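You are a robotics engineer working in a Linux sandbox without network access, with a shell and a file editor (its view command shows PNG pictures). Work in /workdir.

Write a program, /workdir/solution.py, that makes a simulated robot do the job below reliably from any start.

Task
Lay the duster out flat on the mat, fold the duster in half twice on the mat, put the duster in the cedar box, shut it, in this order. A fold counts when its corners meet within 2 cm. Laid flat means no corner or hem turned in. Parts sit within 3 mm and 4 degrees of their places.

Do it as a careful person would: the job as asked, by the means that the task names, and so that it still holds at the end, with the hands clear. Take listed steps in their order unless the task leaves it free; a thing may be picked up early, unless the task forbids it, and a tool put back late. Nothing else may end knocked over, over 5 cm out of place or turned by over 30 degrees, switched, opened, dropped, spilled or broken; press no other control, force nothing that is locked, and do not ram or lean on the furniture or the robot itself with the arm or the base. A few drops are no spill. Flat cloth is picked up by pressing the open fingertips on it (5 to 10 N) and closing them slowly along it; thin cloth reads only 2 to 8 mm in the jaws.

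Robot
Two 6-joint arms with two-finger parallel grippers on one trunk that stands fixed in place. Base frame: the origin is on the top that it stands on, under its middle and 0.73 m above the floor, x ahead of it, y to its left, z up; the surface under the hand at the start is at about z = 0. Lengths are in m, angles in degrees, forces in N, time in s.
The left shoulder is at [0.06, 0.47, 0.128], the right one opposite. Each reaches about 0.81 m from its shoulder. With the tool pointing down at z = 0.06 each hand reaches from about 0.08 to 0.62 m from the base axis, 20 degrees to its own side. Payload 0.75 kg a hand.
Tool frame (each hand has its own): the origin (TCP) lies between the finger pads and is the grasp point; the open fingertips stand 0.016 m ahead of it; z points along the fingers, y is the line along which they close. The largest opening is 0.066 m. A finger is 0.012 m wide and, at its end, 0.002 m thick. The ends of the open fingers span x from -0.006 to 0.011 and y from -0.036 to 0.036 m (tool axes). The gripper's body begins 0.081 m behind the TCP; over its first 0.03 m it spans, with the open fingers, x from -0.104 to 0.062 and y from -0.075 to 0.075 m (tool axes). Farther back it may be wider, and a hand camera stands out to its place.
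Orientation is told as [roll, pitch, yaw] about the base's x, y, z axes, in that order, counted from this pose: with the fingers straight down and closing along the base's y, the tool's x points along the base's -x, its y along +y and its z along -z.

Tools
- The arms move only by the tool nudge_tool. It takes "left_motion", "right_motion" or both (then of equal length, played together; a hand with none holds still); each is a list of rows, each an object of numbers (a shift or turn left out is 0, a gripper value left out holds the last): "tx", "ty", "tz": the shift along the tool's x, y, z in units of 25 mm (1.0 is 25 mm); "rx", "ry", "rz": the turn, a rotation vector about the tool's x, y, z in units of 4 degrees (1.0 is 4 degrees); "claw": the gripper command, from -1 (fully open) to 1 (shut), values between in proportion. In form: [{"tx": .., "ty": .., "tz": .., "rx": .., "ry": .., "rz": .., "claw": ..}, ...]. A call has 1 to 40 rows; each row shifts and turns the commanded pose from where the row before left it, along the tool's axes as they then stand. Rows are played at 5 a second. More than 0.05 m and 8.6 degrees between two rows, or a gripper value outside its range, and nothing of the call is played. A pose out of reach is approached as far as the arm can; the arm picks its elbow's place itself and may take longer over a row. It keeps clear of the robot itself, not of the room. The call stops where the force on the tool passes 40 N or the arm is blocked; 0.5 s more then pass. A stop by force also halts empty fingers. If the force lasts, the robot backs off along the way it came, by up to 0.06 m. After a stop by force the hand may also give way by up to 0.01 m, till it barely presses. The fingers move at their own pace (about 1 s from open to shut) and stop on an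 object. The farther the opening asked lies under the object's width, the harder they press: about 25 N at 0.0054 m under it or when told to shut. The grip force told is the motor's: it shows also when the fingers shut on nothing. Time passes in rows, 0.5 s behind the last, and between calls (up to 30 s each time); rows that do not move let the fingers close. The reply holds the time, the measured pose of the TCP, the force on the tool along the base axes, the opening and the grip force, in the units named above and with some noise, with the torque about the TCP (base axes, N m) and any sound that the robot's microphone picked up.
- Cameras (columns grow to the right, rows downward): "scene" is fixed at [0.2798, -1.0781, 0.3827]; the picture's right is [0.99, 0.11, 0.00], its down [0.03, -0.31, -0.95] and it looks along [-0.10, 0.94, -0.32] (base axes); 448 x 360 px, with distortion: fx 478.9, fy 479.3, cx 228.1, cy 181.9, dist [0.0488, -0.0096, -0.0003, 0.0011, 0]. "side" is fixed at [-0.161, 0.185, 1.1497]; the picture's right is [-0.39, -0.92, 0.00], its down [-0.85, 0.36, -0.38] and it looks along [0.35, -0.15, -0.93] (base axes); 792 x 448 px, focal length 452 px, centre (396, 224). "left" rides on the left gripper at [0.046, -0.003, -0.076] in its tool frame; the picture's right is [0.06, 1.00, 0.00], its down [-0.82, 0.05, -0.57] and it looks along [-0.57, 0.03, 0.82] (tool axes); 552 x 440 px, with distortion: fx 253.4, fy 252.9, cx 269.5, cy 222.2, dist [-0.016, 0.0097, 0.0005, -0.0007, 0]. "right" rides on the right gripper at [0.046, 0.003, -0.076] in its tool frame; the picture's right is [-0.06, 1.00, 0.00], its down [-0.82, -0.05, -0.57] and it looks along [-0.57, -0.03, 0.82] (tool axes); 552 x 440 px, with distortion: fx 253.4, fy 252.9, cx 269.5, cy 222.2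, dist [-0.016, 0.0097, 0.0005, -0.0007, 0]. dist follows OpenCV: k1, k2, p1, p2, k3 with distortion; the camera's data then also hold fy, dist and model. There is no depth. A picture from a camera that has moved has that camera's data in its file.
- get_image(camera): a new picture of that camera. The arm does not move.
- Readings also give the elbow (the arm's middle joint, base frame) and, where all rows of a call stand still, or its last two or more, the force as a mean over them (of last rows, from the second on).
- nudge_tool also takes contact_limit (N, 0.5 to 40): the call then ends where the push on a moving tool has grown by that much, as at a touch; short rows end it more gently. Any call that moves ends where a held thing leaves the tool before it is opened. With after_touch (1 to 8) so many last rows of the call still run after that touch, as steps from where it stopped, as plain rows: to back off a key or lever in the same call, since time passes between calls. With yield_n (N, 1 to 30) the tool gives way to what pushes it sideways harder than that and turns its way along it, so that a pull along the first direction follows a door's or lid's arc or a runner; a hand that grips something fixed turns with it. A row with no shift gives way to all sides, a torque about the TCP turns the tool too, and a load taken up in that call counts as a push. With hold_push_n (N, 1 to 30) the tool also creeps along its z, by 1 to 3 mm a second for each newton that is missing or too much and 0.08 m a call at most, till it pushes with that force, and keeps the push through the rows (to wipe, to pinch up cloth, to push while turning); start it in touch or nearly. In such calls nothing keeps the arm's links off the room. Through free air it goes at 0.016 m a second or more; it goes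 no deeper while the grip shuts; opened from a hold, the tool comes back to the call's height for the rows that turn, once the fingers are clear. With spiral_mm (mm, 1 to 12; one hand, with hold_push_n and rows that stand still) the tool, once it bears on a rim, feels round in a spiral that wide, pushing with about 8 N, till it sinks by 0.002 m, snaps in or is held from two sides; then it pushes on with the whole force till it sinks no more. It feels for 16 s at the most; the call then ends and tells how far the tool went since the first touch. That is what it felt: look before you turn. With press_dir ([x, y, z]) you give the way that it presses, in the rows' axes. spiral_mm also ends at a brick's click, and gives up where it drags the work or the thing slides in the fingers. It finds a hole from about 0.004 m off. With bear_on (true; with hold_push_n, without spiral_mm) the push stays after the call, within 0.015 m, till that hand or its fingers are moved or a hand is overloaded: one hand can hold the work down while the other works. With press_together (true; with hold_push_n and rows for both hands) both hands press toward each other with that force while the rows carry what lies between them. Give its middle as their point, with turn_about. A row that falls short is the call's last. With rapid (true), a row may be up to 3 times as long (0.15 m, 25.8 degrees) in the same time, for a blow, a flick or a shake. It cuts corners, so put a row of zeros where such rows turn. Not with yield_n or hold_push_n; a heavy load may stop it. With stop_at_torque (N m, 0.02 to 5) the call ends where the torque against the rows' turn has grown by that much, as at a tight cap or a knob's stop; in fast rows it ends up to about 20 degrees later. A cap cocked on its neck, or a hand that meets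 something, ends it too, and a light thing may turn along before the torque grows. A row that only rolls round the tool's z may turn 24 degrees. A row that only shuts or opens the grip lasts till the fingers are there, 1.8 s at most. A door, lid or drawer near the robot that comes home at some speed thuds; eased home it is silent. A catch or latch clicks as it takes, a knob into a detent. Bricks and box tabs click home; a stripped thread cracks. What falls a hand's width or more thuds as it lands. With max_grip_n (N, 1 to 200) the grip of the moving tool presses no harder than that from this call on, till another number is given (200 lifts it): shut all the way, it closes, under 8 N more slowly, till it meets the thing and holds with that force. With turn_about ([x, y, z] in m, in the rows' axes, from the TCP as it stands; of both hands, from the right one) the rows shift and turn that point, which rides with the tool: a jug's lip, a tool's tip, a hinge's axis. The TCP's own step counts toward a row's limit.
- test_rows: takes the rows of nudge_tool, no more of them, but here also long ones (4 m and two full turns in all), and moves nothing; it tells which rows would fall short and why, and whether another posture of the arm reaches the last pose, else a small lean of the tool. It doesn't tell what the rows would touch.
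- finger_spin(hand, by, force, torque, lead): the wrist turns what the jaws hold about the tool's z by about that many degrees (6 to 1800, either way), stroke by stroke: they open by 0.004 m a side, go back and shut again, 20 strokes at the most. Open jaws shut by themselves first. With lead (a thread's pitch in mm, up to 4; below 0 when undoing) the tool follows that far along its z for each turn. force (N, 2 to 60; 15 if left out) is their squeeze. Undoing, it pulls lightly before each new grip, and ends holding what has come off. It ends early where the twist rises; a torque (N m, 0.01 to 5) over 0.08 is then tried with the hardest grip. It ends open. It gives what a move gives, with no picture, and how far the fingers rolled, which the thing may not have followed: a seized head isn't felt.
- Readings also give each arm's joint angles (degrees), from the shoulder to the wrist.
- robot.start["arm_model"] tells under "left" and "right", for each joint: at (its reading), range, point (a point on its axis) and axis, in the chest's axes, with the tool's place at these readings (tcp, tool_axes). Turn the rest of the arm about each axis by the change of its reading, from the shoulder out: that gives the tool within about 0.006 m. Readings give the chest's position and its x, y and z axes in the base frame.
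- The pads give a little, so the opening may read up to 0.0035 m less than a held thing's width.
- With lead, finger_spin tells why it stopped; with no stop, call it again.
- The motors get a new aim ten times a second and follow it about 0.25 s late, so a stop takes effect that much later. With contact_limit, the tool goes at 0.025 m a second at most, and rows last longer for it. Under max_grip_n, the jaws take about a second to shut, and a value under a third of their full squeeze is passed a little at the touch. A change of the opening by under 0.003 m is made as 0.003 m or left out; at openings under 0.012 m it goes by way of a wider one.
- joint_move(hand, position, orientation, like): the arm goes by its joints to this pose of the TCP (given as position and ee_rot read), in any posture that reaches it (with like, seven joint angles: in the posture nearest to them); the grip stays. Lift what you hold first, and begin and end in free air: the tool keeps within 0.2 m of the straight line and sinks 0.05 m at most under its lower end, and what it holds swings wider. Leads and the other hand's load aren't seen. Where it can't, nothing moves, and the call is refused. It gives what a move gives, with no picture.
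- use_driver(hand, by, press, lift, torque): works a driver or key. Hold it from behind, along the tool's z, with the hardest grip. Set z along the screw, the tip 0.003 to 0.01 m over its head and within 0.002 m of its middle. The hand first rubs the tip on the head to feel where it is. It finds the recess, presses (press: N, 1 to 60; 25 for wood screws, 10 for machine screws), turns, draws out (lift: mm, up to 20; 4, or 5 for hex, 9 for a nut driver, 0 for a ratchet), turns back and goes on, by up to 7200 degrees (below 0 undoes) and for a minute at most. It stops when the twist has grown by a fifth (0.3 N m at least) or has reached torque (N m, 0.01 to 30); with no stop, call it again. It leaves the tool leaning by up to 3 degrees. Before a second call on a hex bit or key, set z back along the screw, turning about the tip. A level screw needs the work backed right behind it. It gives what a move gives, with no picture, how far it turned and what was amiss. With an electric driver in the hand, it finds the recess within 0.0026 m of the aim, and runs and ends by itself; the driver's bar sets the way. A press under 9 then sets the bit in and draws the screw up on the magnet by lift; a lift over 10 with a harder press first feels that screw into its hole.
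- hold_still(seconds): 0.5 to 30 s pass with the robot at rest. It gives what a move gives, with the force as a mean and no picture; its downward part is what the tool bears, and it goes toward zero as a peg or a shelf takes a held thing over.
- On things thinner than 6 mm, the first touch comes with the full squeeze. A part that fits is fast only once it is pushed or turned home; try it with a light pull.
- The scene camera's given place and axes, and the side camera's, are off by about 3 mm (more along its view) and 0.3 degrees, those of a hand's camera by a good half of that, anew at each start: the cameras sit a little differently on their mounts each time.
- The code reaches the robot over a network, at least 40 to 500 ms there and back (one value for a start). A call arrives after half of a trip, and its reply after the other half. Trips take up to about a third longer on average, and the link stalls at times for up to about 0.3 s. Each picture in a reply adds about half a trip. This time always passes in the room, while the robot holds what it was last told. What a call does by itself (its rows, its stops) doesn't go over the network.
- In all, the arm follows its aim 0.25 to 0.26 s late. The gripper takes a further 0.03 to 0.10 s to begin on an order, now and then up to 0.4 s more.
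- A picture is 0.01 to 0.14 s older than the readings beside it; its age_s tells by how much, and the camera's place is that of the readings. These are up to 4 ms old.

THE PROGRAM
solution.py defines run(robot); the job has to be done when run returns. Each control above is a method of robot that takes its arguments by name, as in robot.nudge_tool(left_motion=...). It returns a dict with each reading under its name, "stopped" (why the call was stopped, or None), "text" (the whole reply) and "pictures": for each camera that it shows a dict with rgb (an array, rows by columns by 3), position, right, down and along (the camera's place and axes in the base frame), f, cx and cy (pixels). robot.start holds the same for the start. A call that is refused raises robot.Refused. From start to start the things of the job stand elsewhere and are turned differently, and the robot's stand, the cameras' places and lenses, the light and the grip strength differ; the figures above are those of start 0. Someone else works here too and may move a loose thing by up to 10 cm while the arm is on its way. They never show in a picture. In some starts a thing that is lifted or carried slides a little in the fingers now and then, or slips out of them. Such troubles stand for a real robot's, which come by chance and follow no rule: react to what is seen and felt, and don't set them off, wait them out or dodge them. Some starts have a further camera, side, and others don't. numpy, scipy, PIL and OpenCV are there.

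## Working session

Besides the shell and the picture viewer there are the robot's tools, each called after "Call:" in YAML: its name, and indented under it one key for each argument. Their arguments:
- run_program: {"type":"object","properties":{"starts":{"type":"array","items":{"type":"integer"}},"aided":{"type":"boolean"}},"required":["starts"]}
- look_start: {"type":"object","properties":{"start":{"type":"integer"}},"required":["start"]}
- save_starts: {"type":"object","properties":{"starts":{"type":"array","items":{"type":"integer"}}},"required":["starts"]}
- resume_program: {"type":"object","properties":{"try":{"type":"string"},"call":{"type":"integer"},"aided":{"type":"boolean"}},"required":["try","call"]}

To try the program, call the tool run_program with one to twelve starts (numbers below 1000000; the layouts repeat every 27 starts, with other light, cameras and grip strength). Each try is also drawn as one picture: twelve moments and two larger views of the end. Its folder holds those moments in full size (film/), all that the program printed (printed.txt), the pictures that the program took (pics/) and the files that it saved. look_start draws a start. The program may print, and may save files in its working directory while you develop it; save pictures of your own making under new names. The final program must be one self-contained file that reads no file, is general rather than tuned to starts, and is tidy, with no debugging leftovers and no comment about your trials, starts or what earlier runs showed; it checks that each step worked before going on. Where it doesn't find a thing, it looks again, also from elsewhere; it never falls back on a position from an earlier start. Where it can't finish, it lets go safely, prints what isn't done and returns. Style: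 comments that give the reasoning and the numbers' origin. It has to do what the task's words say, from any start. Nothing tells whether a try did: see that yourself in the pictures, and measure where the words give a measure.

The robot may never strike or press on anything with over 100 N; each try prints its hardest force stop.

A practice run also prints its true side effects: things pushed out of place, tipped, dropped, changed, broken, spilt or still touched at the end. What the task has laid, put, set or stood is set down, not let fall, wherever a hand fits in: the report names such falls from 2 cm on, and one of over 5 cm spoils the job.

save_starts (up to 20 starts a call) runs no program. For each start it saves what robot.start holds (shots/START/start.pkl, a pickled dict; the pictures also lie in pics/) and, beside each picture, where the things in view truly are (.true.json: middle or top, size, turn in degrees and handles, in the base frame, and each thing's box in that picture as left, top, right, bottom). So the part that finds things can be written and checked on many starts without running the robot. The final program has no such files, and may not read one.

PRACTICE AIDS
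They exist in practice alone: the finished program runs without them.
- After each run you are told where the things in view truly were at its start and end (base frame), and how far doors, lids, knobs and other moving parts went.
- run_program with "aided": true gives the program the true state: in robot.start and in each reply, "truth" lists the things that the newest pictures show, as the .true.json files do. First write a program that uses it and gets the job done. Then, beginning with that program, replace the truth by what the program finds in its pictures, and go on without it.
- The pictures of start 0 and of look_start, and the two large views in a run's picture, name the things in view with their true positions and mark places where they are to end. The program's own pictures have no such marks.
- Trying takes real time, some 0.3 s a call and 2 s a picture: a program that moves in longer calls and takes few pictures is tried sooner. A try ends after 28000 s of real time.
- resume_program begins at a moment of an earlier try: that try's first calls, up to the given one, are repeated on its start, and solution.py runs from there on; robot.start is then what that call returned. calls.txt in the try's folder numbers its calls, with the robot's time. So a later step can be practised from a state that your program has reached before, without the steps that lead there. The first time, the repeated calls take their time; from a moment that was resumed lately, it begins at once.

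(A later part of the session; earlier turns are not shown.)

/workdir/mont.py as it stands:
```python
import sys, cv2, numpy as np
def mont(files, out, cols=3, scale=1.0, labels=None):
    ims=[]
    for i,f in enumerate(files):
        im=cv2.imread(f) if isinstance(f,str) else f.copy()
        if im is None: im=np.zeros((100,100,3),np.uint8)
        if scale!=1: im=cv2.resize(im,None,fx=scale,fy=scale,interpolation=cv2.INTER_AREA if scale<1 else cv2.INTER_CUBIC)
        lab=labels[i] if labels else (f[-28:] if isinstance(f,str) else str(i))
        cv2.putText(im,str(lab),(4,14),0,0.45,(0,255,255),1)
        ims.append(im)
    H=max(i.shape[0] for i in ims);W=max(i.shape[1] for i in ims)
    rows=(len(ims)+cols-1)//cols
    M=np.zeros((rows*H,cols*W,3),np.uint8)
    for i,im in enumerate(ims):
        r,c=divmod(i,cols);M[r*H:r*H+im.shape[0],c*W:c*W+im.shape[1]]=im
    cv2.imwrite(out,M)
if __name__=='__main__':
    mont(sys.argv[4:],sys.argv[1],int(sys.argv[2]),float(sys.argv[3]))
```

View /workdir/tmp/a.png

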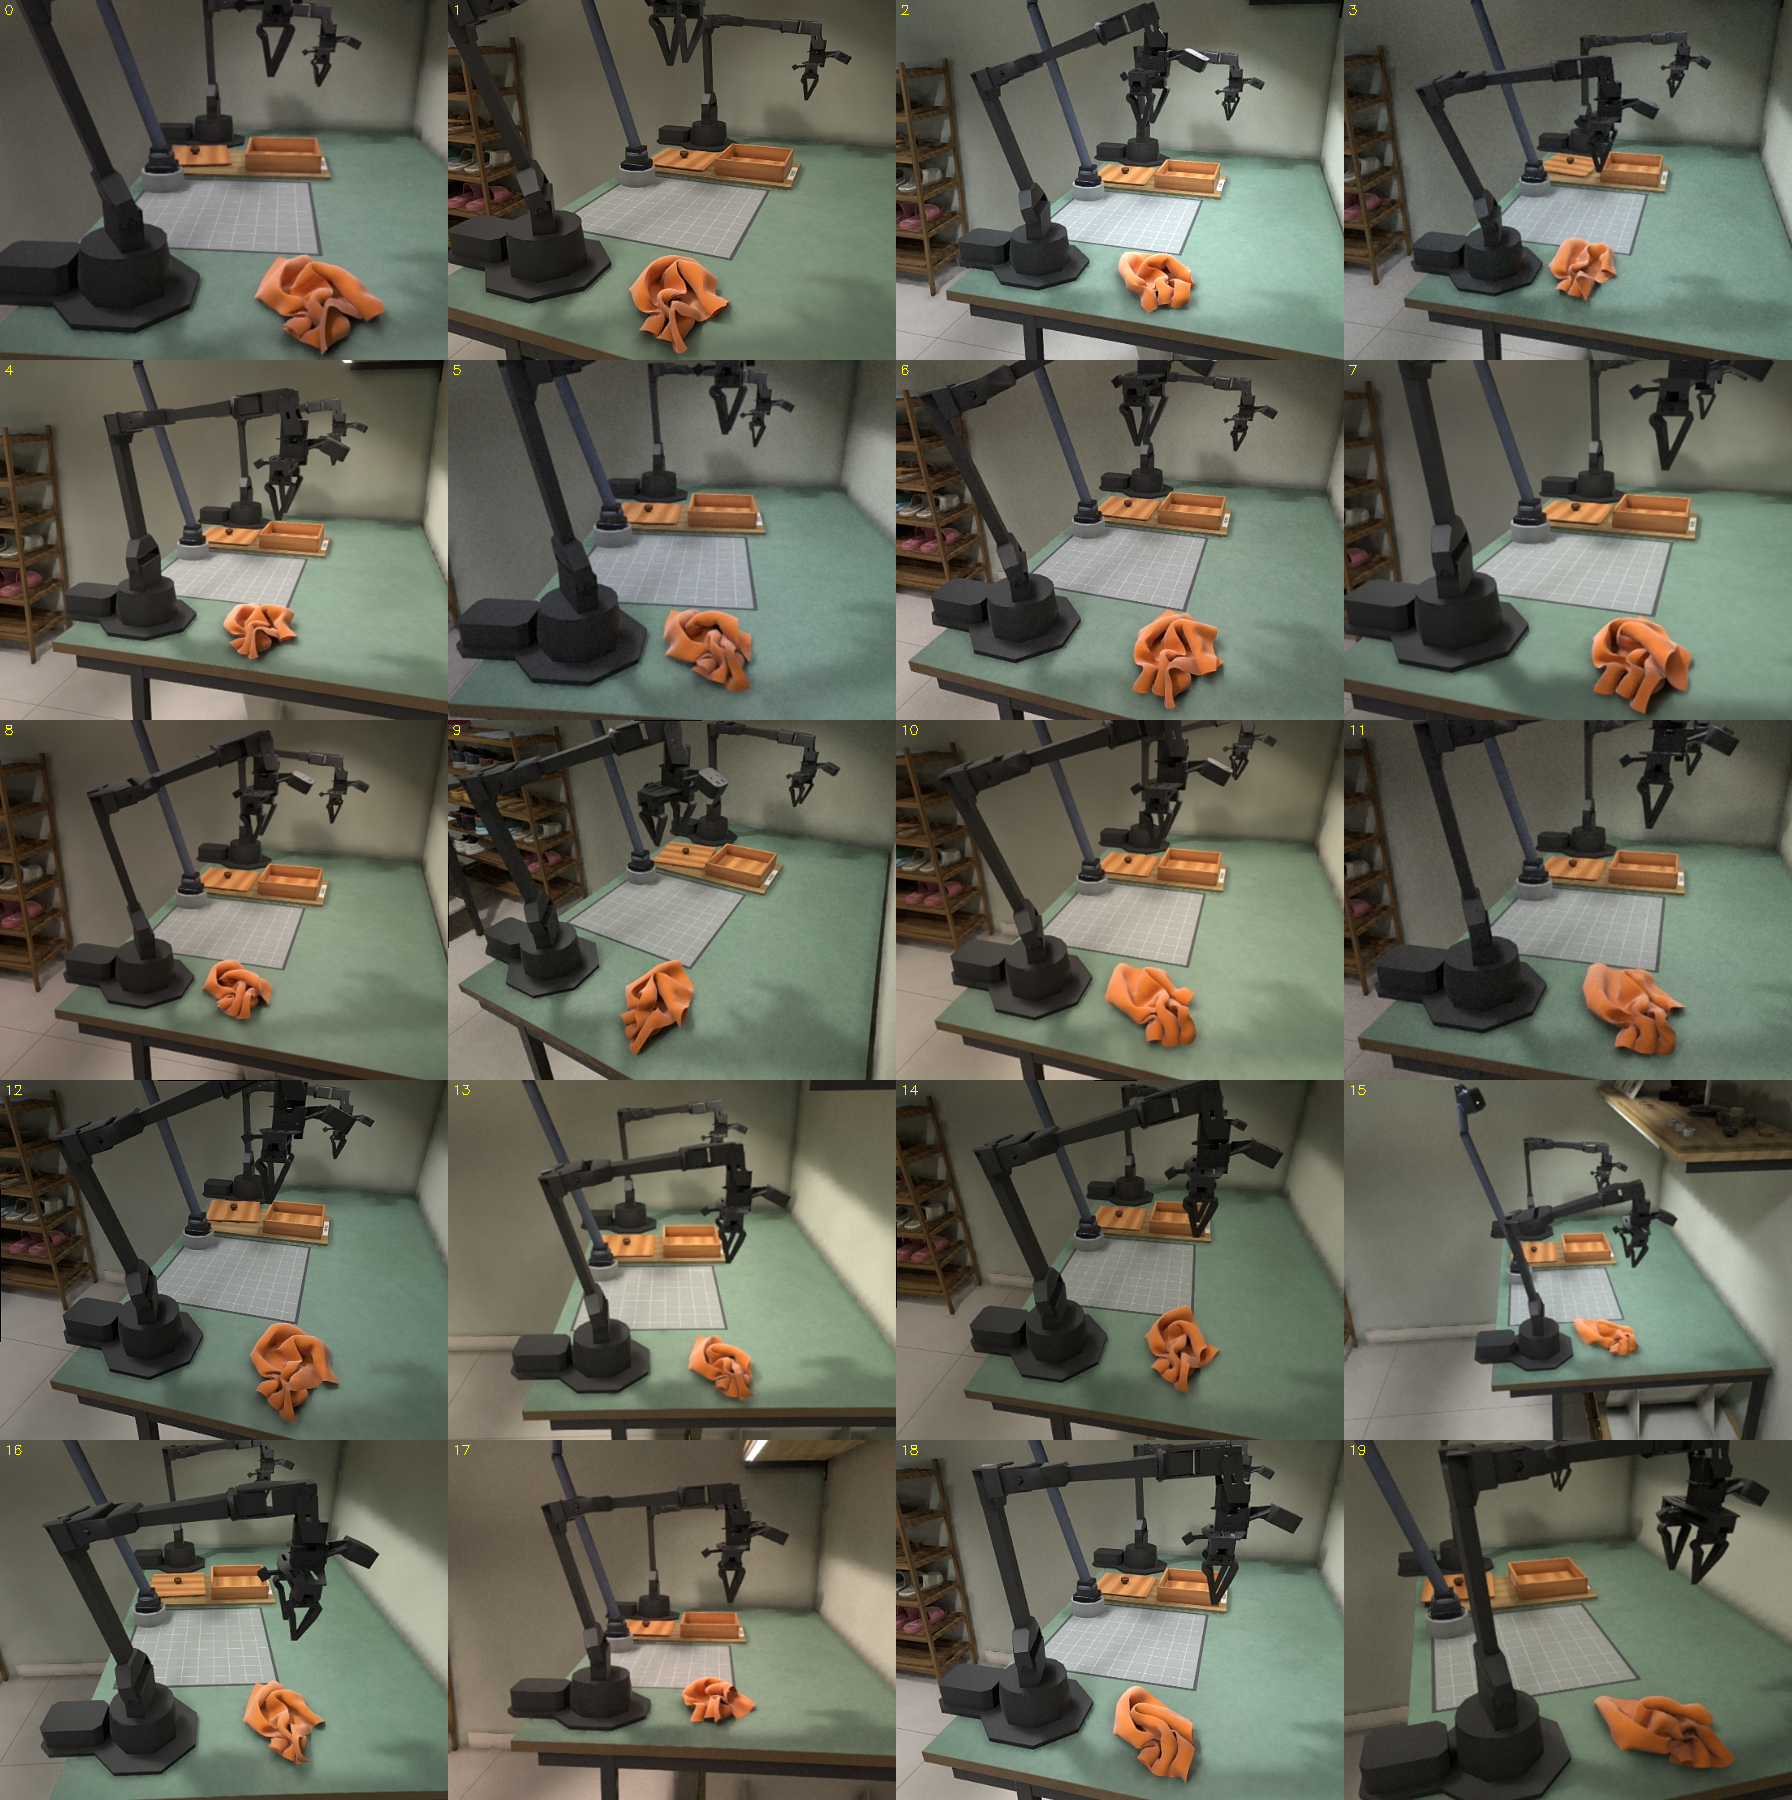

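View /workdir/tmp/b.png

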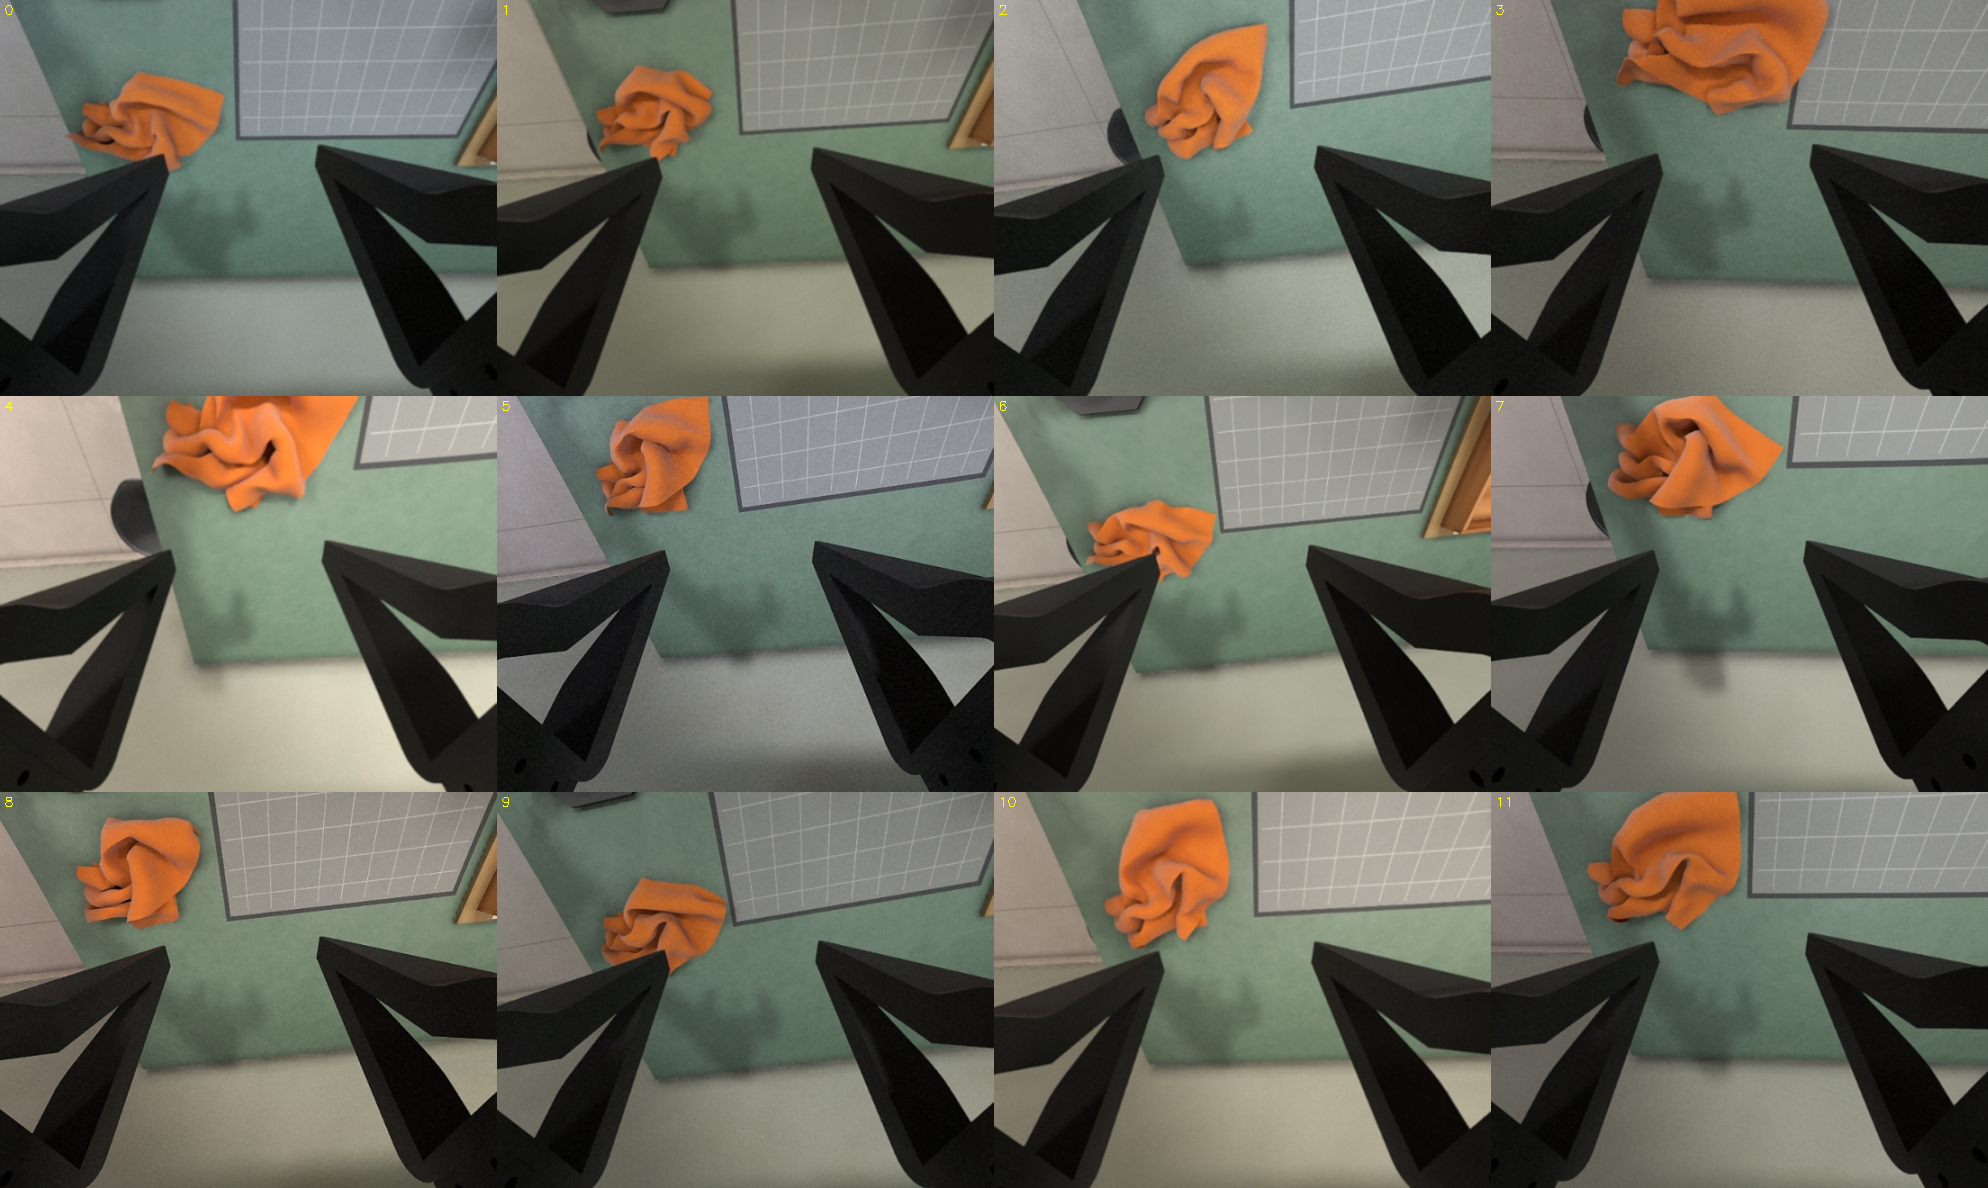

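```bash
cd /workdir; cat > solution.py <<'E'
import time, os, numpy as np
from scipy.spatial.transform import Rotation as Rot
R0=np.diag([-1.,1,-1])
def R_of(rpy): return Rot.from_euler('xyz',rpy,degrees=True).as_matrix()@R0
def rows(p,R,p1,R1,step=0.03,ang=6,claw=None):
    rv=Rot.from_matrix(R.T@R1).as_rotvec()
    n=int(max(1,np.ceil(np.linalg.norm(p1-p)/step),np.ceil(np.degrees(np.linalg.norm(rv))/ang)))
    out=[];Rc=R.copy()
    for i in range(n):
        d=Rc.T@(p1-p)/n/0.025; r=np.degrees(rv/n)/4
        row=dict(tx=d[0],ty=d[1],tz=d[2],rx=r[0],ry=r[1],rz=r[2])
        if claw is not None: row['claw']=claw
        out.append({k:float(v) for k,v in row.items()}); Rc=Rc@Rot.from_rotvec(rv/n).as_matrix()
    return out
def run(robot):
    print(os.getcwd(), os.listdir('.'), [a for a in dir(robot) if not a.startswith('_')])
    s=robot.start
    cmd={h:(np.array(s[h+'_position']),R_of(s[h+'_ee_rot'])) for h in('left','right')}
    def go(h,p,rpy,**kw):
        t=time.time()
        p=np.array(p,float);R=R_of(rpy)
        r=robot.nudge_tool(**{h+'_motion':rows(*cmd[h],p,R,step=kw.pop('step',0.03),claw=kw.pop('claw',None))},**kw)
        cmd[h]=(p,R)
        print('go',h,p,rpy,'->',r[h+'_position'],r[h+'_ee_rot'],r[h+'_ft_force'],r['stopped'],'t',r['t'],'real %.1f'%(time.time()-t),list(r.get('pictures',{})))
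        return r
    r=go('right',[0.2,-0.2,0.3],[0,0,0]); print(r['text']); print(list(r))
    t=time.time(); r=robot.get_image(camera='right'); print(time.time()-t, r['text'], list(r))
    for i in range(3): r=go('right',[0.2,-0.2,0.3],[0,0,0])
    r=go('right',[0.25,-0.15,0.3],[0,30,0]); robot.get_image(camera='right')
    r=go('left',[0.3,0.2,0.25],[0,30,0]); robot.get_image(camera='left')
    r=go('left',[0.3,0.2,0.12],[0,0,0]); robot.get_image(camera='left')
    r=go('left',[0.2,0.23,0.15],[0,0,-90]); robot.get_image(camera='left')
    r=go('left',[0.063,0.22,0.10],[0,0,-90]); robot.get_image(camera='left')
    r=go('right',[0.2,-0.2,0.06],[0,0,0]); robot.get_image(camera='right')
    r=go('right',[0.2,-0.2,-0.02],[0,0,0],contact_limit=6,step=0.005); print(r['text']); robot.get_image(camera='right')
    r=robot.nudge_tool(right_motion=[{}]*3); print(r['text'])
    r=robot.nudge_tool(right_motion=[{}]*10,hold_push_n=7); print(r['text'])
    r=robot.nudge_tool(right_motion=[{'claw':float(c)} for c in np.linspace(-1,1,12)],hold_push_n=7); print(r['text']);robot.get_image(camera='right')
    r=robot.nudge_tool(right_motion=[{'tz':-1}]*2); print(r['text']);robot.get_image(camera='right')
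    r=robot.test_rows(right_motion=[{'tx':-20}]); print(r['text'], list(r))
E
```

```text
(no output)
```

Call:
run_program:
  starts: [0]
  aided: true

```text
start 0: the program ran to its end; ended at 33 s after 26 calls; force stops 0; side effects: none; picture: runs/003_start0/film.png
truly, at the start (base frame, m): duster middle [0.336, -0.489, 0.015], its own corners [[0.339, -0.611, 0.025], [0.289, -0.561, 0.018], [0.284, -0.347, 0.003], [0.419, -0.525, 0.023]], 36% lying open; mat top [0.158, -0.131, 0.0], turned 90.0 degrees; duster box top [0.288, 0.204, 0.017], turned -180.0 degrees; cedar lid middle [0.04, 0.225, 0.027], turned -79.0 degrees; cedar box middle [0.288, 0.204, 0.035], turned -90.0 degrees; cedar box job board middle [0.183, 0.204, 0.006], turned -90.0 degrees
truly, at the end (base frame, m): duster middle [0.336, -0.489, 0.015], its own corners [[0.339, -0.611, 0.025], [0.289, -0.561, 0.018], [0.284, -0.347, 0.003], [0.419, -0.525, 0.023]], 36% lying open; mat top [0.158, -0.131, 0.0], turned 90.0 degrees; duster box top [0.288, 0.204, 0.017], turned -180.0 degrees; cedar lid middle [0.04, 0.225, 0.027], turned -79.0 degrees; cedar box job board middle [0.183, 0.204, 0.006], turned -90.0 degrees; cedar box middle [0.288, 0.204, 0.035], turned -90.0 degrees
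0.4, -0.8]
left_mean force: [0.18, -0.03, -0.23]
left_ft_torque: [-0.12, 0.06, 0.05]
left_width: 0.066
left_finger_force: 0.1
left_joint angles: [89.3, -14.8, 0.0, 131.0, -1.0, 64.3, -0.2]
left_elbow: [0.0602, 0.489, 0.433]
right_position: [0.2019, -0.1992, 0.0151]
right_ee_rot: [0.1, -0.4, -0.3]
right_ft_force: [-0.6, -0.3, 15.7]
right_mean force: [-0.27, -0.17, 11.95]
right_ft_torque: [-0.72, 0.09, -0.11]
right_width: 0.066
right_finger_force: 0.0
right_joint angles: [62.5, 5.3, 0.0, 128.1, -0.4, 46.3, 63.0]
right_elbow: [0.1, -0.3929, 0.421]
right joints allow a turn about the tool's z of: [110.0, -230.0]
chest position: [0.0001, 0.0, 0.1281]
chest axes: [[1.0, 0.0, 0.0001], [0.0, 1.0, -0.0001], [-0.0001, 0.0001, 1.0]]
t: 30.7
left_position: [0.0661, 0.222, 0.101]
left_ee_rot: [0.9, 0.5, -89.9]
left_ft_force: [0.6, 0.5, 0.5]
left_mean force: [0.15, -0.1, -0.08]
left_ft_torque: [-0.09, 0.06, 0.03]
left_width: 0.066
left_finger_force: 0.1
left_joint angles: [89.3, -14.8, 0.0, 131.1, -1.0, 64.4, -0.2]
left_elbow: [0.0602, 0.489, 0.433]
right_position: [0.2018, -0.2022, 0.0151]
right_ee_rot: [-0.4, -0.3, -0.2]
right_ft_force: [-1.8, -2.4, 1.3]
right_mean force: [-1.41, -5.04, 9.19]
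right_ft_torque: [-0.35, 0.07, 0.08]
right_width: 0.0
right_finger_force: 19.7
right_joint angles: [62.3, 5.2, 0.0, 128.4, -0.5, 46.7, 62.9]
right_elbow: [0.1, -0.3929, 0.421]
right joints allow a turn about the tool's z of: [110.0, -230.0]
chest position: [0.0001, 0.0, 0.1281]
chest axes: [[1.0, 0.0, 0.0], [0.0, 1.0, 0.0], [0.0, 0.0, 1.0]]
t: 32.1
left_position: [0.0661, 0.222, 0.101]
left_ee_rot: [0.9, 0.5, -89.9]
left_ft_force: [-0.3, 0.0, 0.1]
left_ft_torque: [-0.08, 0.08, 0.04]
left_width: 0.066
left_finger_force: 0.1
left_joint angles: [89.3, -14.8, 0.0, 131.1, -1.0, 64.4, -0.2]
left_elbow: [0.0602, 0.489, 0.433]
right_position: [0.2007, -0.2032, 0.0581]
right_ee_rot: [-1.0, 0.1, -0.2]
right_ft_force: [0.9, 0.2, -7.8]
right_ft_torque: [0.2, -0.19, 0.05]
right_width: 0.0
right_finger_force: 19.5
right_joint angles: [62.4, -0.2, 0.0, 124.9, -0.4, 56.3, 62.8]
right_elbow: [0.087, -0.418, 0.4279]
right joints allow a turn about the tool's z of: [110.0, -230.0]
chest position: [0.0001, 0.0, 0.1281]
chest axes: [[1.0, 0.0, 0.0], [0.0, 1.0, 0.0], [0.0, 0.0, 1.0]]
right hand would fall short: row 1 (row 1: the arm is stretched; short by 0.117 m and 0.0 degrees; no clear posture reaches the last pose from here) ['stopped', 'text', 'right hand would fall short', 'truth', 'pictures']
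```

```bash
cd /workdir; ls -R runs/003_start0 | head -80; cat runs/003_start0/calls.txt; grep -v -E "^(left_|right_|chest|t:)" runs/003_start0/printed.txt | head -60; grep -E "^right_(pos|ft_f|mean|width)|^t:" runs/003_start0/printed.txt
```

```text
runs/003_start0:
calls.txt
film
film.png
pics
printed.txt
solution.py

runs/003_start0/film:
00_0s.png
01_6s.png
02_6s.png
03_11s.png
04_11s.png
05_17s.png
06_17s.png
07_23s.png
08_23s.png
09_31s.png
10_31s.png
11_33s.png

runs/003_start0/pics:
000_left.json
000_left.png
000_right.json
000_right.png
000_scene.json
000_scene.png
000_side.json
000_side.png
002_right.json
002_right.png
008_right.json
008_right.png
010_left.json
010_left.png
012_left.json
012_left.png
015_left.json
015_left.png
018_left.json
018_left.png
020_right.json
020_right.png
023_right.json
023_right.png
028_right.json
028_right.png
030_right.json
030_right.png
1 1.7 s nudge_tool
2 1.9 s get_image
3 2.8 s nudge_tool
4 3.7 s nudge_tool
5 4.6 s nudge_tool
6 6.3 s nudge_tool
7 6.5 s get_image
8 9.3 s nudge_tool
9 9.5 s get_image
10 11.3 s nudge_tool
11 11.5 s get_image
12 15.3 s nudge_tool
13 15.4 s get_image
14 17.2 s nudge_tool
15 17.4 s get_image
16 20.0 s nudge_tool
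17 20.2 s get_image
18 23.3 s nudge_tool
19 23.5 s get_image
20 24.9 s nudge_tool
21 27.6 s nudge_tool
22 30.7 s nudge_tool
23 30.9 s get_image
24 32.1 s nudge_tool
25 32.2 s get_image
26 32.7 s test_rows
/workdir/runs/003_start0 ['.link', 'solution.py', 'printed.txt', 'pics'] ['Refused', 'start']
go right [ 0.2 -0.2  0.3] [0, 0, 0] -> [0.197, -0.2024, 0.2986] [-0.6, 0.1, 0.1] [-3.4, -6.9, -4.4] None t 1.7 real 2.1 []
right joints allow a turn about the tool's z of: [110.0, -230.0]
['stopped', 'text', 't', 'left_position', 'left_ee_rot', 'left_ft_force', 'left_ft_torque', 'left_width', 'left_finger_force', 'left_joint angles', 'left_elbow', 'right_position', 'right_ee_rot', 'right_ft_force', 'right_ft_torque', 'right_width', 'right_finger_force', 'right_joint angles', 'right_elbow', "right joints allow a turn about the tool's z of", 'chest position', 'chest axes', 'truth', 'pictures']
1.1866366863250732 taken ['stopped', 'text', 'taken', 'truth', 'pictures']
go right [ 0.2 -0.2  0.3] [0, 0, 0] -> [0.1972, -0.202, 0.2988] [-0.5, 0.0, 0.0] [-2.7, -6.9, -4.7] None t 2.8 real 0.9 []
go right [ 0.2 -0.2  0.3] [0, 0, 0] -> [0.1972, -0.2019, 0.2989] [-0.5, 0.0, 0.0] [-2.2, -6.1, -4.2] None t 3.7 real 1.2 []
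go right [ 0.2 -0.2  0.3] [0, 0, 0] -> [0.1972, -0.2018, 0.2989] [-0.5, 0.0, 0.0] [-2.6, -5.7, -4.9] None t 4.6 real 0.9 []
go right [ 0.25 -0.15  0.3 ] [0, 30, 0] -> [0.2503, -0.15, 0.2992] [-0.5, 29.5, -0.4] [-8.8, -8.1, -7.6] None t 6.3 real 1.7 []
go left [0.3  0.2  0.25] [0, 30, 0] -> [0.3, 0.202, 0.247] [0.5, 29.4, 0.1] [-9.7, 7.8, -5.4] None t 9.3 real 3.5 []
go left [0.3  0.2  0.12] [0, 0, 0] -> [0.3004, 0.1996, 0.1144] [1.1, 0.8, 0.1] [8.7, -8.8, 0.3] None t 11.3 real 2.4 []
go left [0.2  0.23 0.15] [0, 0, -90] -> [0.2033, 0.2293, 0.1481] [0.4, 0.8, -89.9] [5.4, -8.4, 0.5] None t 15.3 real 4.9 []
go left [0.063 0.22  0.1  ] [0, 0, -90] -> [0.0661, 0.221, 0.102] [0.9, 0.4, -89.9] [-0.6, -4.7, 3.8] None t 17.2 real 3.0 []
go right [ 0.2  -0.2   0.06] [0, 0, 0] -> [0.2023, -0.1995, 0.0603] [-0.5, 0.2, -0.1] [4.5, 7.2, -0.3] None t 20.0 real 3.3 []
go right [ 0.2  -0.2  -0.02] [0, 0, 0] -> [0.2015, -0.1996, 0.0152] [-0.1, -0.3, -0.1] [-1.1, -3.1, 0.3] stopped in row 12 (right hand): the force on the tool changed by as much as was asked; the commanded pose now lies on the row's line, as far along as the tool got t 23.3 real 3.5 []
right joints allow a turn about the tool's z of: [110.0, -230.0]
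stopped in row 12 (right hand): the force on the tool changed by as much as was asked; the commanded pose now lies on the row's line, as far along as the tool got
right joints allow a turn about the tool's z of: [110.0, -230.0]
right joints allow a turn about the tool's z of: [110.0, -230.0]
right joints allow a turn about the tool's z of: [110.0, -230.0]
right joints allow a turn about the tool's z of: [110.0, -230.0]
right hand would fall short: row 1 (row 1: the arm is stretched; short by 0.117 m and 0.0 degrees; no clear posture reaches the last pose from here) ['stopped', 'text', 'right hand would fall short', 'truth', 'pictures']
t: 1.7
right_position: [0.197, -0.2024, 0.2986]
right_ft_force: [-3.4, -6.9, -4.4]
right_width: 0.066
t: 23.3
right_position: [0.2015, -0.1996, 0.0152]
right_ft_force: [-1.1, -3.1, 0.3]
right_width: 0.066
t: 24.9
right_position: [0.2015, -0.1997, 0.0152]
right_ft_force: [0.8, 1.0, -1.1]
right_mean force: [0.45, 0.12, -0.92]
right_width: 0.066
t: 27.6
right_position: [0.2019, -0.1992, 0.0151]
right_ft_force: [-0.6, -0.3, 15.7]
right_mean force: [-0.27, -0.17, 11.95]
right_width: 0.066
t: 30.7
right_position: [0.2018, -0.2022, 0.0151]
right_ft_force: [-1.8, -2.4, 1.3]
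right_mean force: [-1.41, -5.04, 9.19]
right_width: 0.0
t: 32.1
right_position: [0.2007, -0.2032, 0.0581]
right_ft_force: [0.9, 0.2, -7.8]
right_width: 0.0
```

View /workdir/runs/003_start0/film.png

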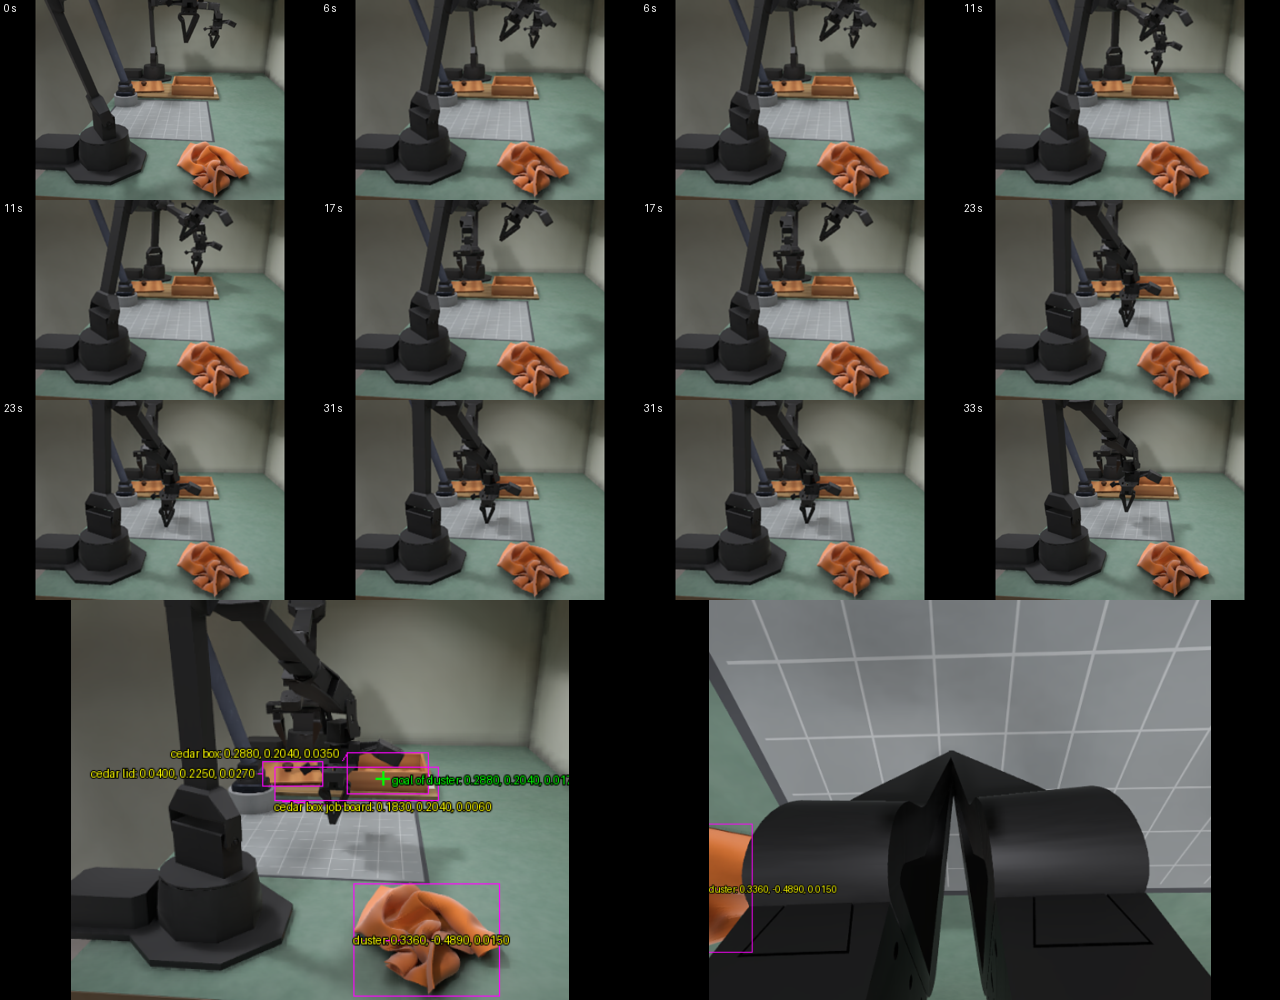

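```bash
cd /workdir; python3 mont.py tmp/a.png 3 1 $(ls runs/003_start0/pics/0{02,08,10,12,15,18,20,23,28}*.png)
```

```text
(no output)
```

View /workdir/tmp/a.png

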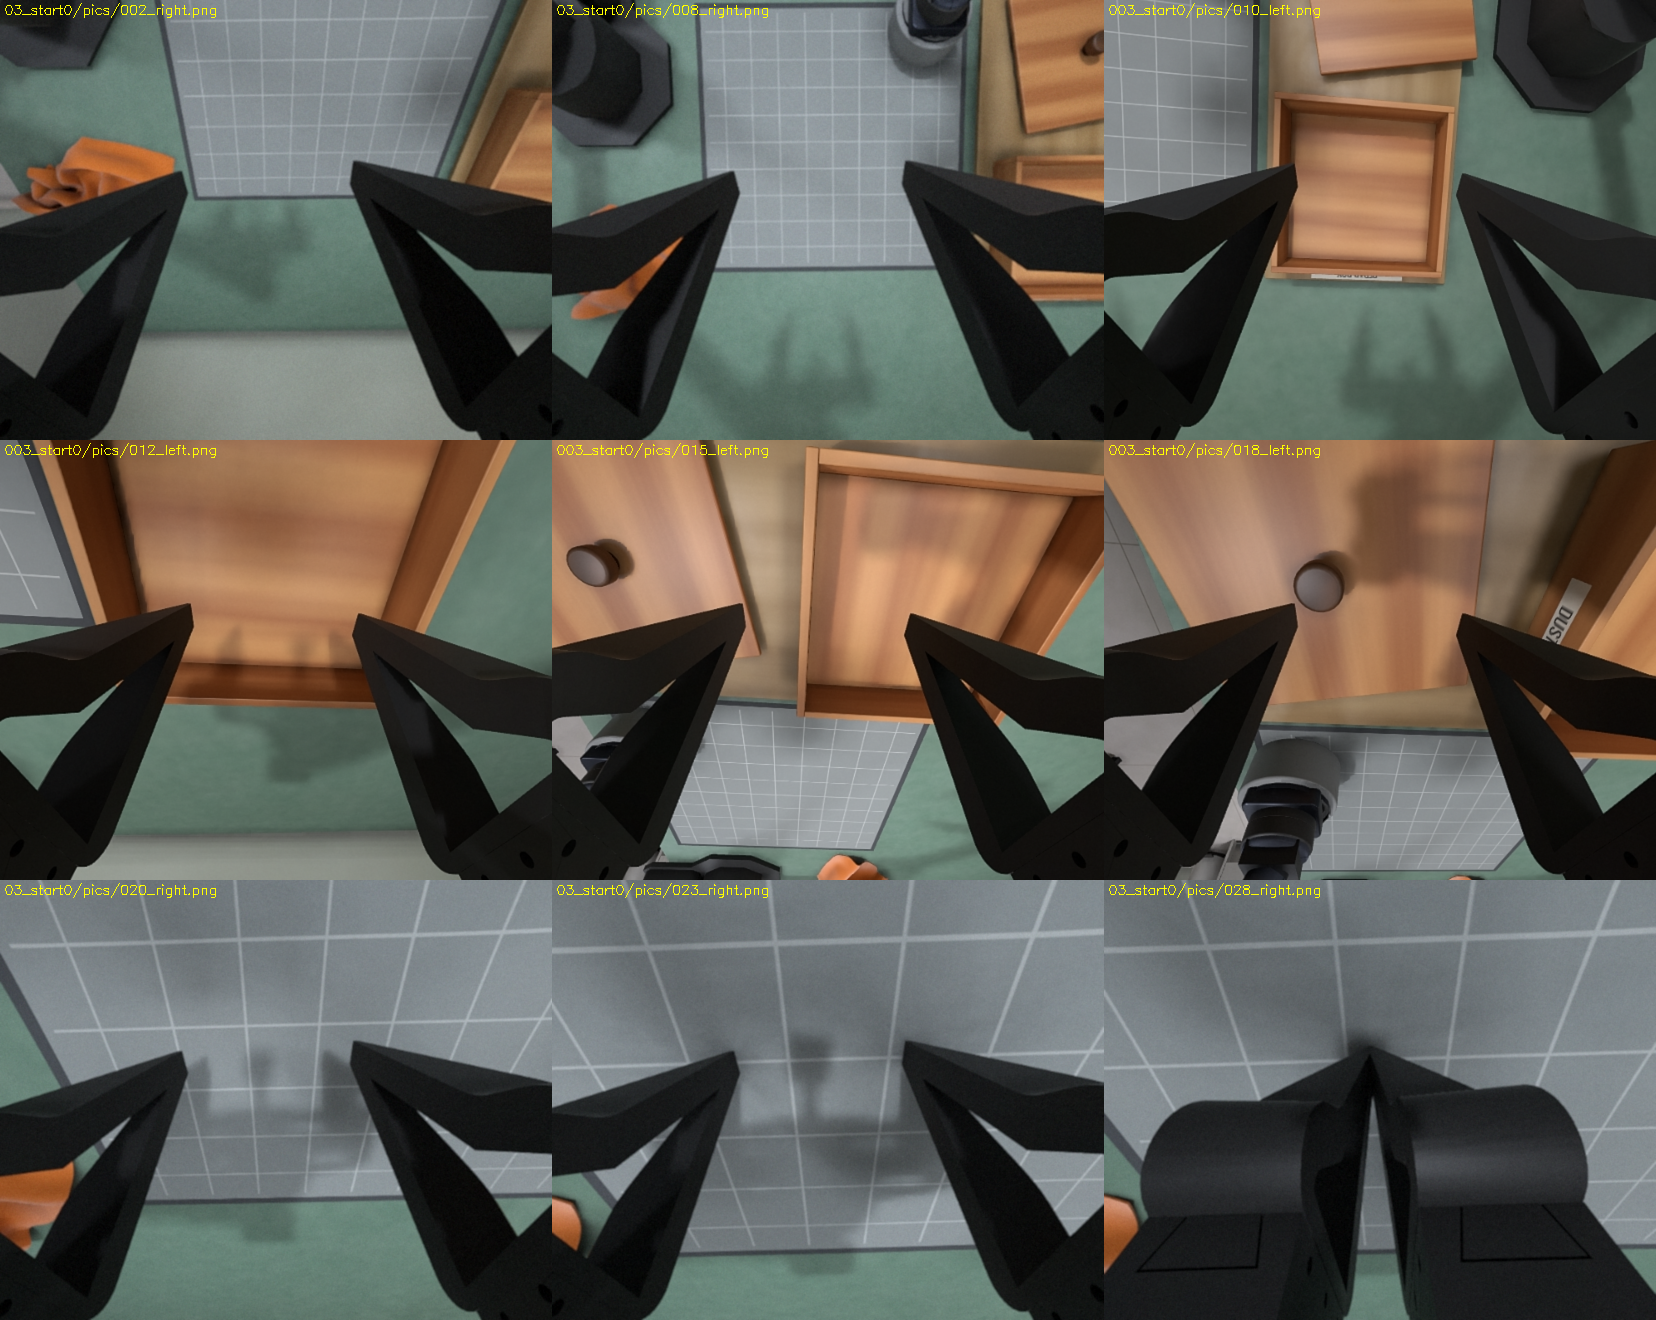

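```bash
cd /workdir; cat > dev.py <<'E'
import time, os, pickle, numpy as np, cv2
from scipy.spatial.transform import Rotation as Rot
np.set_printoptions(precision=4,suppress=True,linewidth=160)
R0=np.diag([-1.,1,-1])
def R_of(*rpy): return Rot.from_euler('xyz',rpy,degrees=True).as_matrix()@R0
def rpy_of(R): return Rot.from_matrix(R@R0).as_euler('xyz',degrees=True)
def V(*a): return np.array(a,float)
def claw_of(w): return float(np.clip(1-2*w/0.066,-1,1))
class Dev:
    def __init__(s,robot):
        s.r=robot; s.take(robot.start); s.cmd={h:s.pose[h] for h in('left','right')}; s.n=0; s.truth={t['name']:t for t in robot.start.get('truth',[])}
    def take(s,r):
        if 'left_position' not in r:
            r=s.r.nudge_tool(right_motion=[{}])
        s.last=r
        s.pose={h:(np.array(r[h+'_position']),R_of(*r[h+'_ee_rot'])) for h in('left','right')}
    def sync(s,h): s.cmd[h]=s.pose[h]
    def play(s,tracks,say=True,**kw):
        """tracks: hand -> list of (p,R,claw|None) one per row"""
        n=max(len(t) for t in tracks.values())
        for a in range(0,n,40):
            args={}
            for h,t in tracks.items():
                t=t+[t[-1]]*(n-len(t)); rows=[]; p,R=s.cmd[h]
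                for q,Q,c in t[a:a+40]:
                    d=R.T@(q-p)/0.025; w=Rot.from_matrix(R.T@Q).as_rotvec(degrees=True)/4
                    row=dict(zip(('tx','ty','tz','rx','ry','rz'),map(float,np.round([*d,*w],5))))
                    if c is not None: row['claw']=float(c)
                    rows.append(row); p,R=q,Q
                args[h+'_motion']=rows; s.cmd[h]=(p,R)
            r=s.r.nudge_tool(**args,**kw); s.take(r)
            if r['stopped'] or 'hold_push_n' in kw:
                for h in tracks: s.sync(h)
            if r['stopped']: break
        if say:
            for h in tracks: print('t%.1f'%r['t'],h,'cmd',tracks[h][-1][0],'->',r[h+'_position'],r[h+'_ee_rot'],'F',r.get(h+'_mean force',r[h+'_ft_force']),'w',r[h+'_width'],r[h+'_finger_force'],(r['stopped'] or '')[:150],kw or '', [l for l in r['text'].split('\n') if ':' not in l or 'short' in l or 'sound' in l][:2] or '')
        return r
    def line(s,a,b,n,claw=None):
        rv=Rot.from_matrix(a[1].T@b[1]).as_rotvec()
        return [(a[0]+(b[0]-a[0])*u,a[1]@Rot.from_rotvec(rv*u).as_matrix(),claw) for u in np.arange(1,n+1)/n]
    def count(s,a,b,step,ang):
        return int(max(1,np.ceil(np.linalg.norm(b[0]-a[0])/step),np.ceil(np.degrees(Rot.from_matrix(a[1].T@b[1]).magnitude())/ang)))
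    def go(s,step=0.035,ang=8,claw=None,opt={},**ways):
        """ways: hand=[(p,R),...] same number of waypoints"""
        ways={h:(w if isinstance(w,list) else [w]) for h,w in ways.items()}
        cur={h:s.cmd[h] for h in ways}; tr={h:[] for h in ways}
        for k in range(len(next(iter(ways.values())))):
            nx={h:(np.array(w[k][0],float),cur[h][1] if w[k][1] is None else w[k][1]) for h,w in ways.items()}
            n=max(s.count(cur[h],nx[h],step,ang) for h in ways)
            for h in ways: tr[h]+=s.line(cur[h],nx[h],n,claw)
            cur=nx
        return s.play(tr,**opt)
    def fix(s,**goal):
        """closed loop on readings"""
        tr={}
        for h,(p,R) in goal.items():
            cp,cR=s.cmd[h]; mp,mR=s.pose[h]
            tr[h]=s.line((cp,cR),(cp+np.array(p)-mp,(R@mR.T@cR) if R is not None else cR),2)
        return s.play(tr)
    def grip(s,hs,c0,c1,n,**kw):
        if isinstance(hs,str): hs=[hs]
        return s.play({h:[(*s.cmd[h],c) for c in np.linspace(c0,c1,n+1)[1:]] for h in hs},**kw)
    def look(s,cam,say=True):
        r=s.r.get_image(camera=cam); p=r['pictures'][cam]
        for t in r.get('truth',[]): s.truth[t['name']]=t
        if say and 'duster' in s.truth:
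            d=s.truth['duster']; print('   look',cam,{k:v for k,v in d.items() if k not in('box','name','corners')})
        return p
    def corners(s): return np.array(s.truth['duster']['own_corners'])
    def touch(s,h,depth=0.05,lim=5):
        p,R=s.cmd[h]
        return s.go(step=0.005,opt=dict(contact_limit=lim),**{h:(p-V(0,0,depth),R)})
    def pinch(s,h,xy,R,w=0.04,push=7,zup=0.05):
        s.go(claw=claw_of(w),**{h:[(V(*xy,max(zup+0.03,s.cmd[h][0][2]*0.5)),R),(V(*xy,zup),R)]})
        s.fix(**{h:(V(*xy,zup),R)})
        s.touch(h,zup+0.01)
        c=claw_of(w)
        return s.play({h:[(*s.cmd[h],c)]*4+[(*s.cmd[h],x) for x in np.linspace(c,1,10)]+[(*s.cmd[h],1)]*2},hold_push_n=push)
E
cat > solution.py <<'E'
import sys; sys.path.insert(0,'/workdir')
from dev import *
def run(robot):
    d=Dev(robot)
    C=d.corners(); c=C[2]; mid=np.array(d.truth['duster']['centre'])
    u=(mid-c)[:2]; u/=np.linalg.norm(u)
    xy=c[:2]+0.025*u
    R=R_of(0,0,0)
    d.go(right=(V(*xy,0.12),R)); d.look('right')
    d.pinch('right',xy,R,w=0.04); d.look('right')
    d.go(right=(V(*xy,0.06),R),step=0.015); d.look('right'); d.look('scene')
    d.go(right=(V(*xy,0.25),R),step=0.025); d.look('scene')
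    d.go(right=(V(0.3,-0.25,0.42),R_of(0,-30,60)),left=(V(0.3,0.2,0.25),R_of(0,-55,-90)),step=0.025); d.look('scene'); d.look('left'); d.look('side')
    d.go(right=(V(0.3,-0.2,0.48),R_of(0,-50,60)),step=0.025); d.look('scene'); d.look('left'); d.look('right')
E
```

```text
(no output)
```

Call:
run_program:
  starts: [0]
  aided: true

```text
start 0: the program ran to its end; ended at 28 s after 20 calls; force stops 0; side effects: duster is still touched; picture: runs/004_start0/film.png
truly, at the start (base frame, m): duster middle [0.336, -0.489, 0.015], its own corners [[0.339, -0.611, 0.025], [0.289, -0.561, 0.018], [0.284, -0.347, 0.003], [0.419, -0.525, 0.023]], 36% lying open; mat top [0.158, -0.131, 0.0], turned 90.0 degrees; duster box top [0.288, 0.204, 0.017], turned -180.0 degrees; cedar lid middle [0.04, 0.225, 0.027], turned -79.0 degrees; cedar box middle [0.288, 0.204, 0.035], turned -90.0 degrees; cedar box job board middle [0.183, 0.204, 0.006], turned -90.0 degrees
truly, at the end (base frame, m): duster middle [0.32, -0.18, 0.278], its own corners [[0.326, -0.171, 0.1], [0.258, -0.186, 0.225], [0.307, -0.197, 0.45], [0.351, -0.115, 0.221]], 10% lying open; mat top [0.158, -0.131, 0.0], turned 90.0 degrees; duster box top [0.288, 0.204, 0.017], turned -180.0 degrees; cedar lid middle [0.04, 0.225, 0.027], turned -79.0 degrees; cedar box middle [0.288, 0.204, 0.035], turned -90.0 degrees; cedar box job board middle [0.183, 0.204, 0.006], turned -90.0 degrees
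0.014], 'top_z': 0.054, 'own_corners': [[0.333, -0.609, 0.027], [0.283, -0.56, 0.004], [0.282, -0.37, 0.0], [0.414, -0.526, 0.025]], 'lies_open': 0.37}
t18.4 right cmd [ 0.2926 -0.3705  0.06  ] -> [0.2874, -0.3724, 0.0521] [-0.5, 1.4, -0.1] F [0.8, -0.9, -6.8] w 0.0026 7.7   
   look right {'centre': [0.335, -0.482, 0.016], 'top_z': 0.054, 'own_corners': [[0.336, -0.61, 0.027], [0.283, -0.559, 0.004], [0.273, -0.371, 0.036], [0.42, -0.52, 0.02]], 'lies_open': 0.38}
   look scene {'centre': [0.335, -0.482, 0.016], 'top_z': 0.054, 'own_corners': [[0.336, -0.61, 0.027], [0.283, -0.559, 0.004], [0.273, -0.371, 0.036], [0.42, -0.52, 0.02]], 'lies_open': 0.38}
t21.3 right cmd [ 0.2926 -0.3705  0.25  ] -> [0.2914, -0.3698, 0.2408] [-0.4, 1.3, 0.0] F [1.7, 0.6, -5.3] w 0.0026 8.3   
   look scene {'centre': [0.295, -0.401, 0.067], 'top_z': 0.236, 'own_corners': [[0.296, -0.528, 0.005], [0.204, -0.361, 0.008], [0.277, -0.369, 0.225], [0.39, -0.336, 0.001]], 'lies_open': 0.27}
t24.8 right cmd [ 0.3  -0.25  0.42] -> [0.3011, -0.2508, 0.4142] [0.6, -29.0, 59.3] F [-4.5, -3.3, -9.7] w 0.0026 8.2   
t24.8 left cmd [0.3  0.2  0.25] -> [0.2989, 0.2027, 0.2497] [1.4, -54.2, -91.1] F [-1.9, 1.2, 1.3] w 0.066 0.1   
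   look scene {'centre': [0.303, -0.239, 0.218], 'top_z': 0.41, 'own_corners': [[0.306, -0.234, 0.039], [0.23, -0.255, 0.173], [0.298, -0.255, 0.394], [0.341, -0.163, 0.16]], 'lies_open': 0.12}
   look left {'centre': [0.305, -0.243, 0.217], 'top_z': 0.41, 'own_corners': [[0.314, -0.242, 0.039], [0.235, -0.245, 0.172], [0.298, -0.255, 0.394], [0.336, -0.187, 0.154]], 'lies_open': 0.12}
   look side {'centre': [0.306, -0.246, 0.217], 'top_z': 0.41, 'own_corners': [[0.309, -0.253, 0.039], [0.236, -0.247, 0.172], [0.298, -0.255, 0.394], [0.359, -0.194, 0.156]], 'lies_open': 0.12}
t27.1 right cmd [ 0.3  -0.2   0.48] -> [0.3062, -0.1994, 0.4692] [1.1, -47.8, 59.4] F [0.1, 0.6, -1.0] w 0.0026 8.6   
   look scene {'centre': [0.316, -0.18, 0.278], 'top_z': 0.467, 'own_corners': [[0.314, -0.179, 0.099], [0.262, -0.21, 0.225], [0.307, -0.197, 0.45], [0.351, -0.108, 0.223]], 'lies_open': 0.11}
   look left {'centre': [0.317, -0.19, 0.278], 'top_z': 0.467, 'own_corners': [[0.318, -0.207, 0.1], [0.264, -0.222, 0.226], [0.307, -0.197, 0.45], [0.357, -0.123, 0.22]], 'lies_open': 0.11}
   look right {'centre': [0.321, -0.185, 0.277], 'top_z': 0.467, 'own_corners': [[0.325, -0.19, 0.099], [0.262, -0.201, 0.224], [0.307, -0.197, 0.45], [0.355, -0.118, 0.221]], 'lies_open': 0.11}
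```

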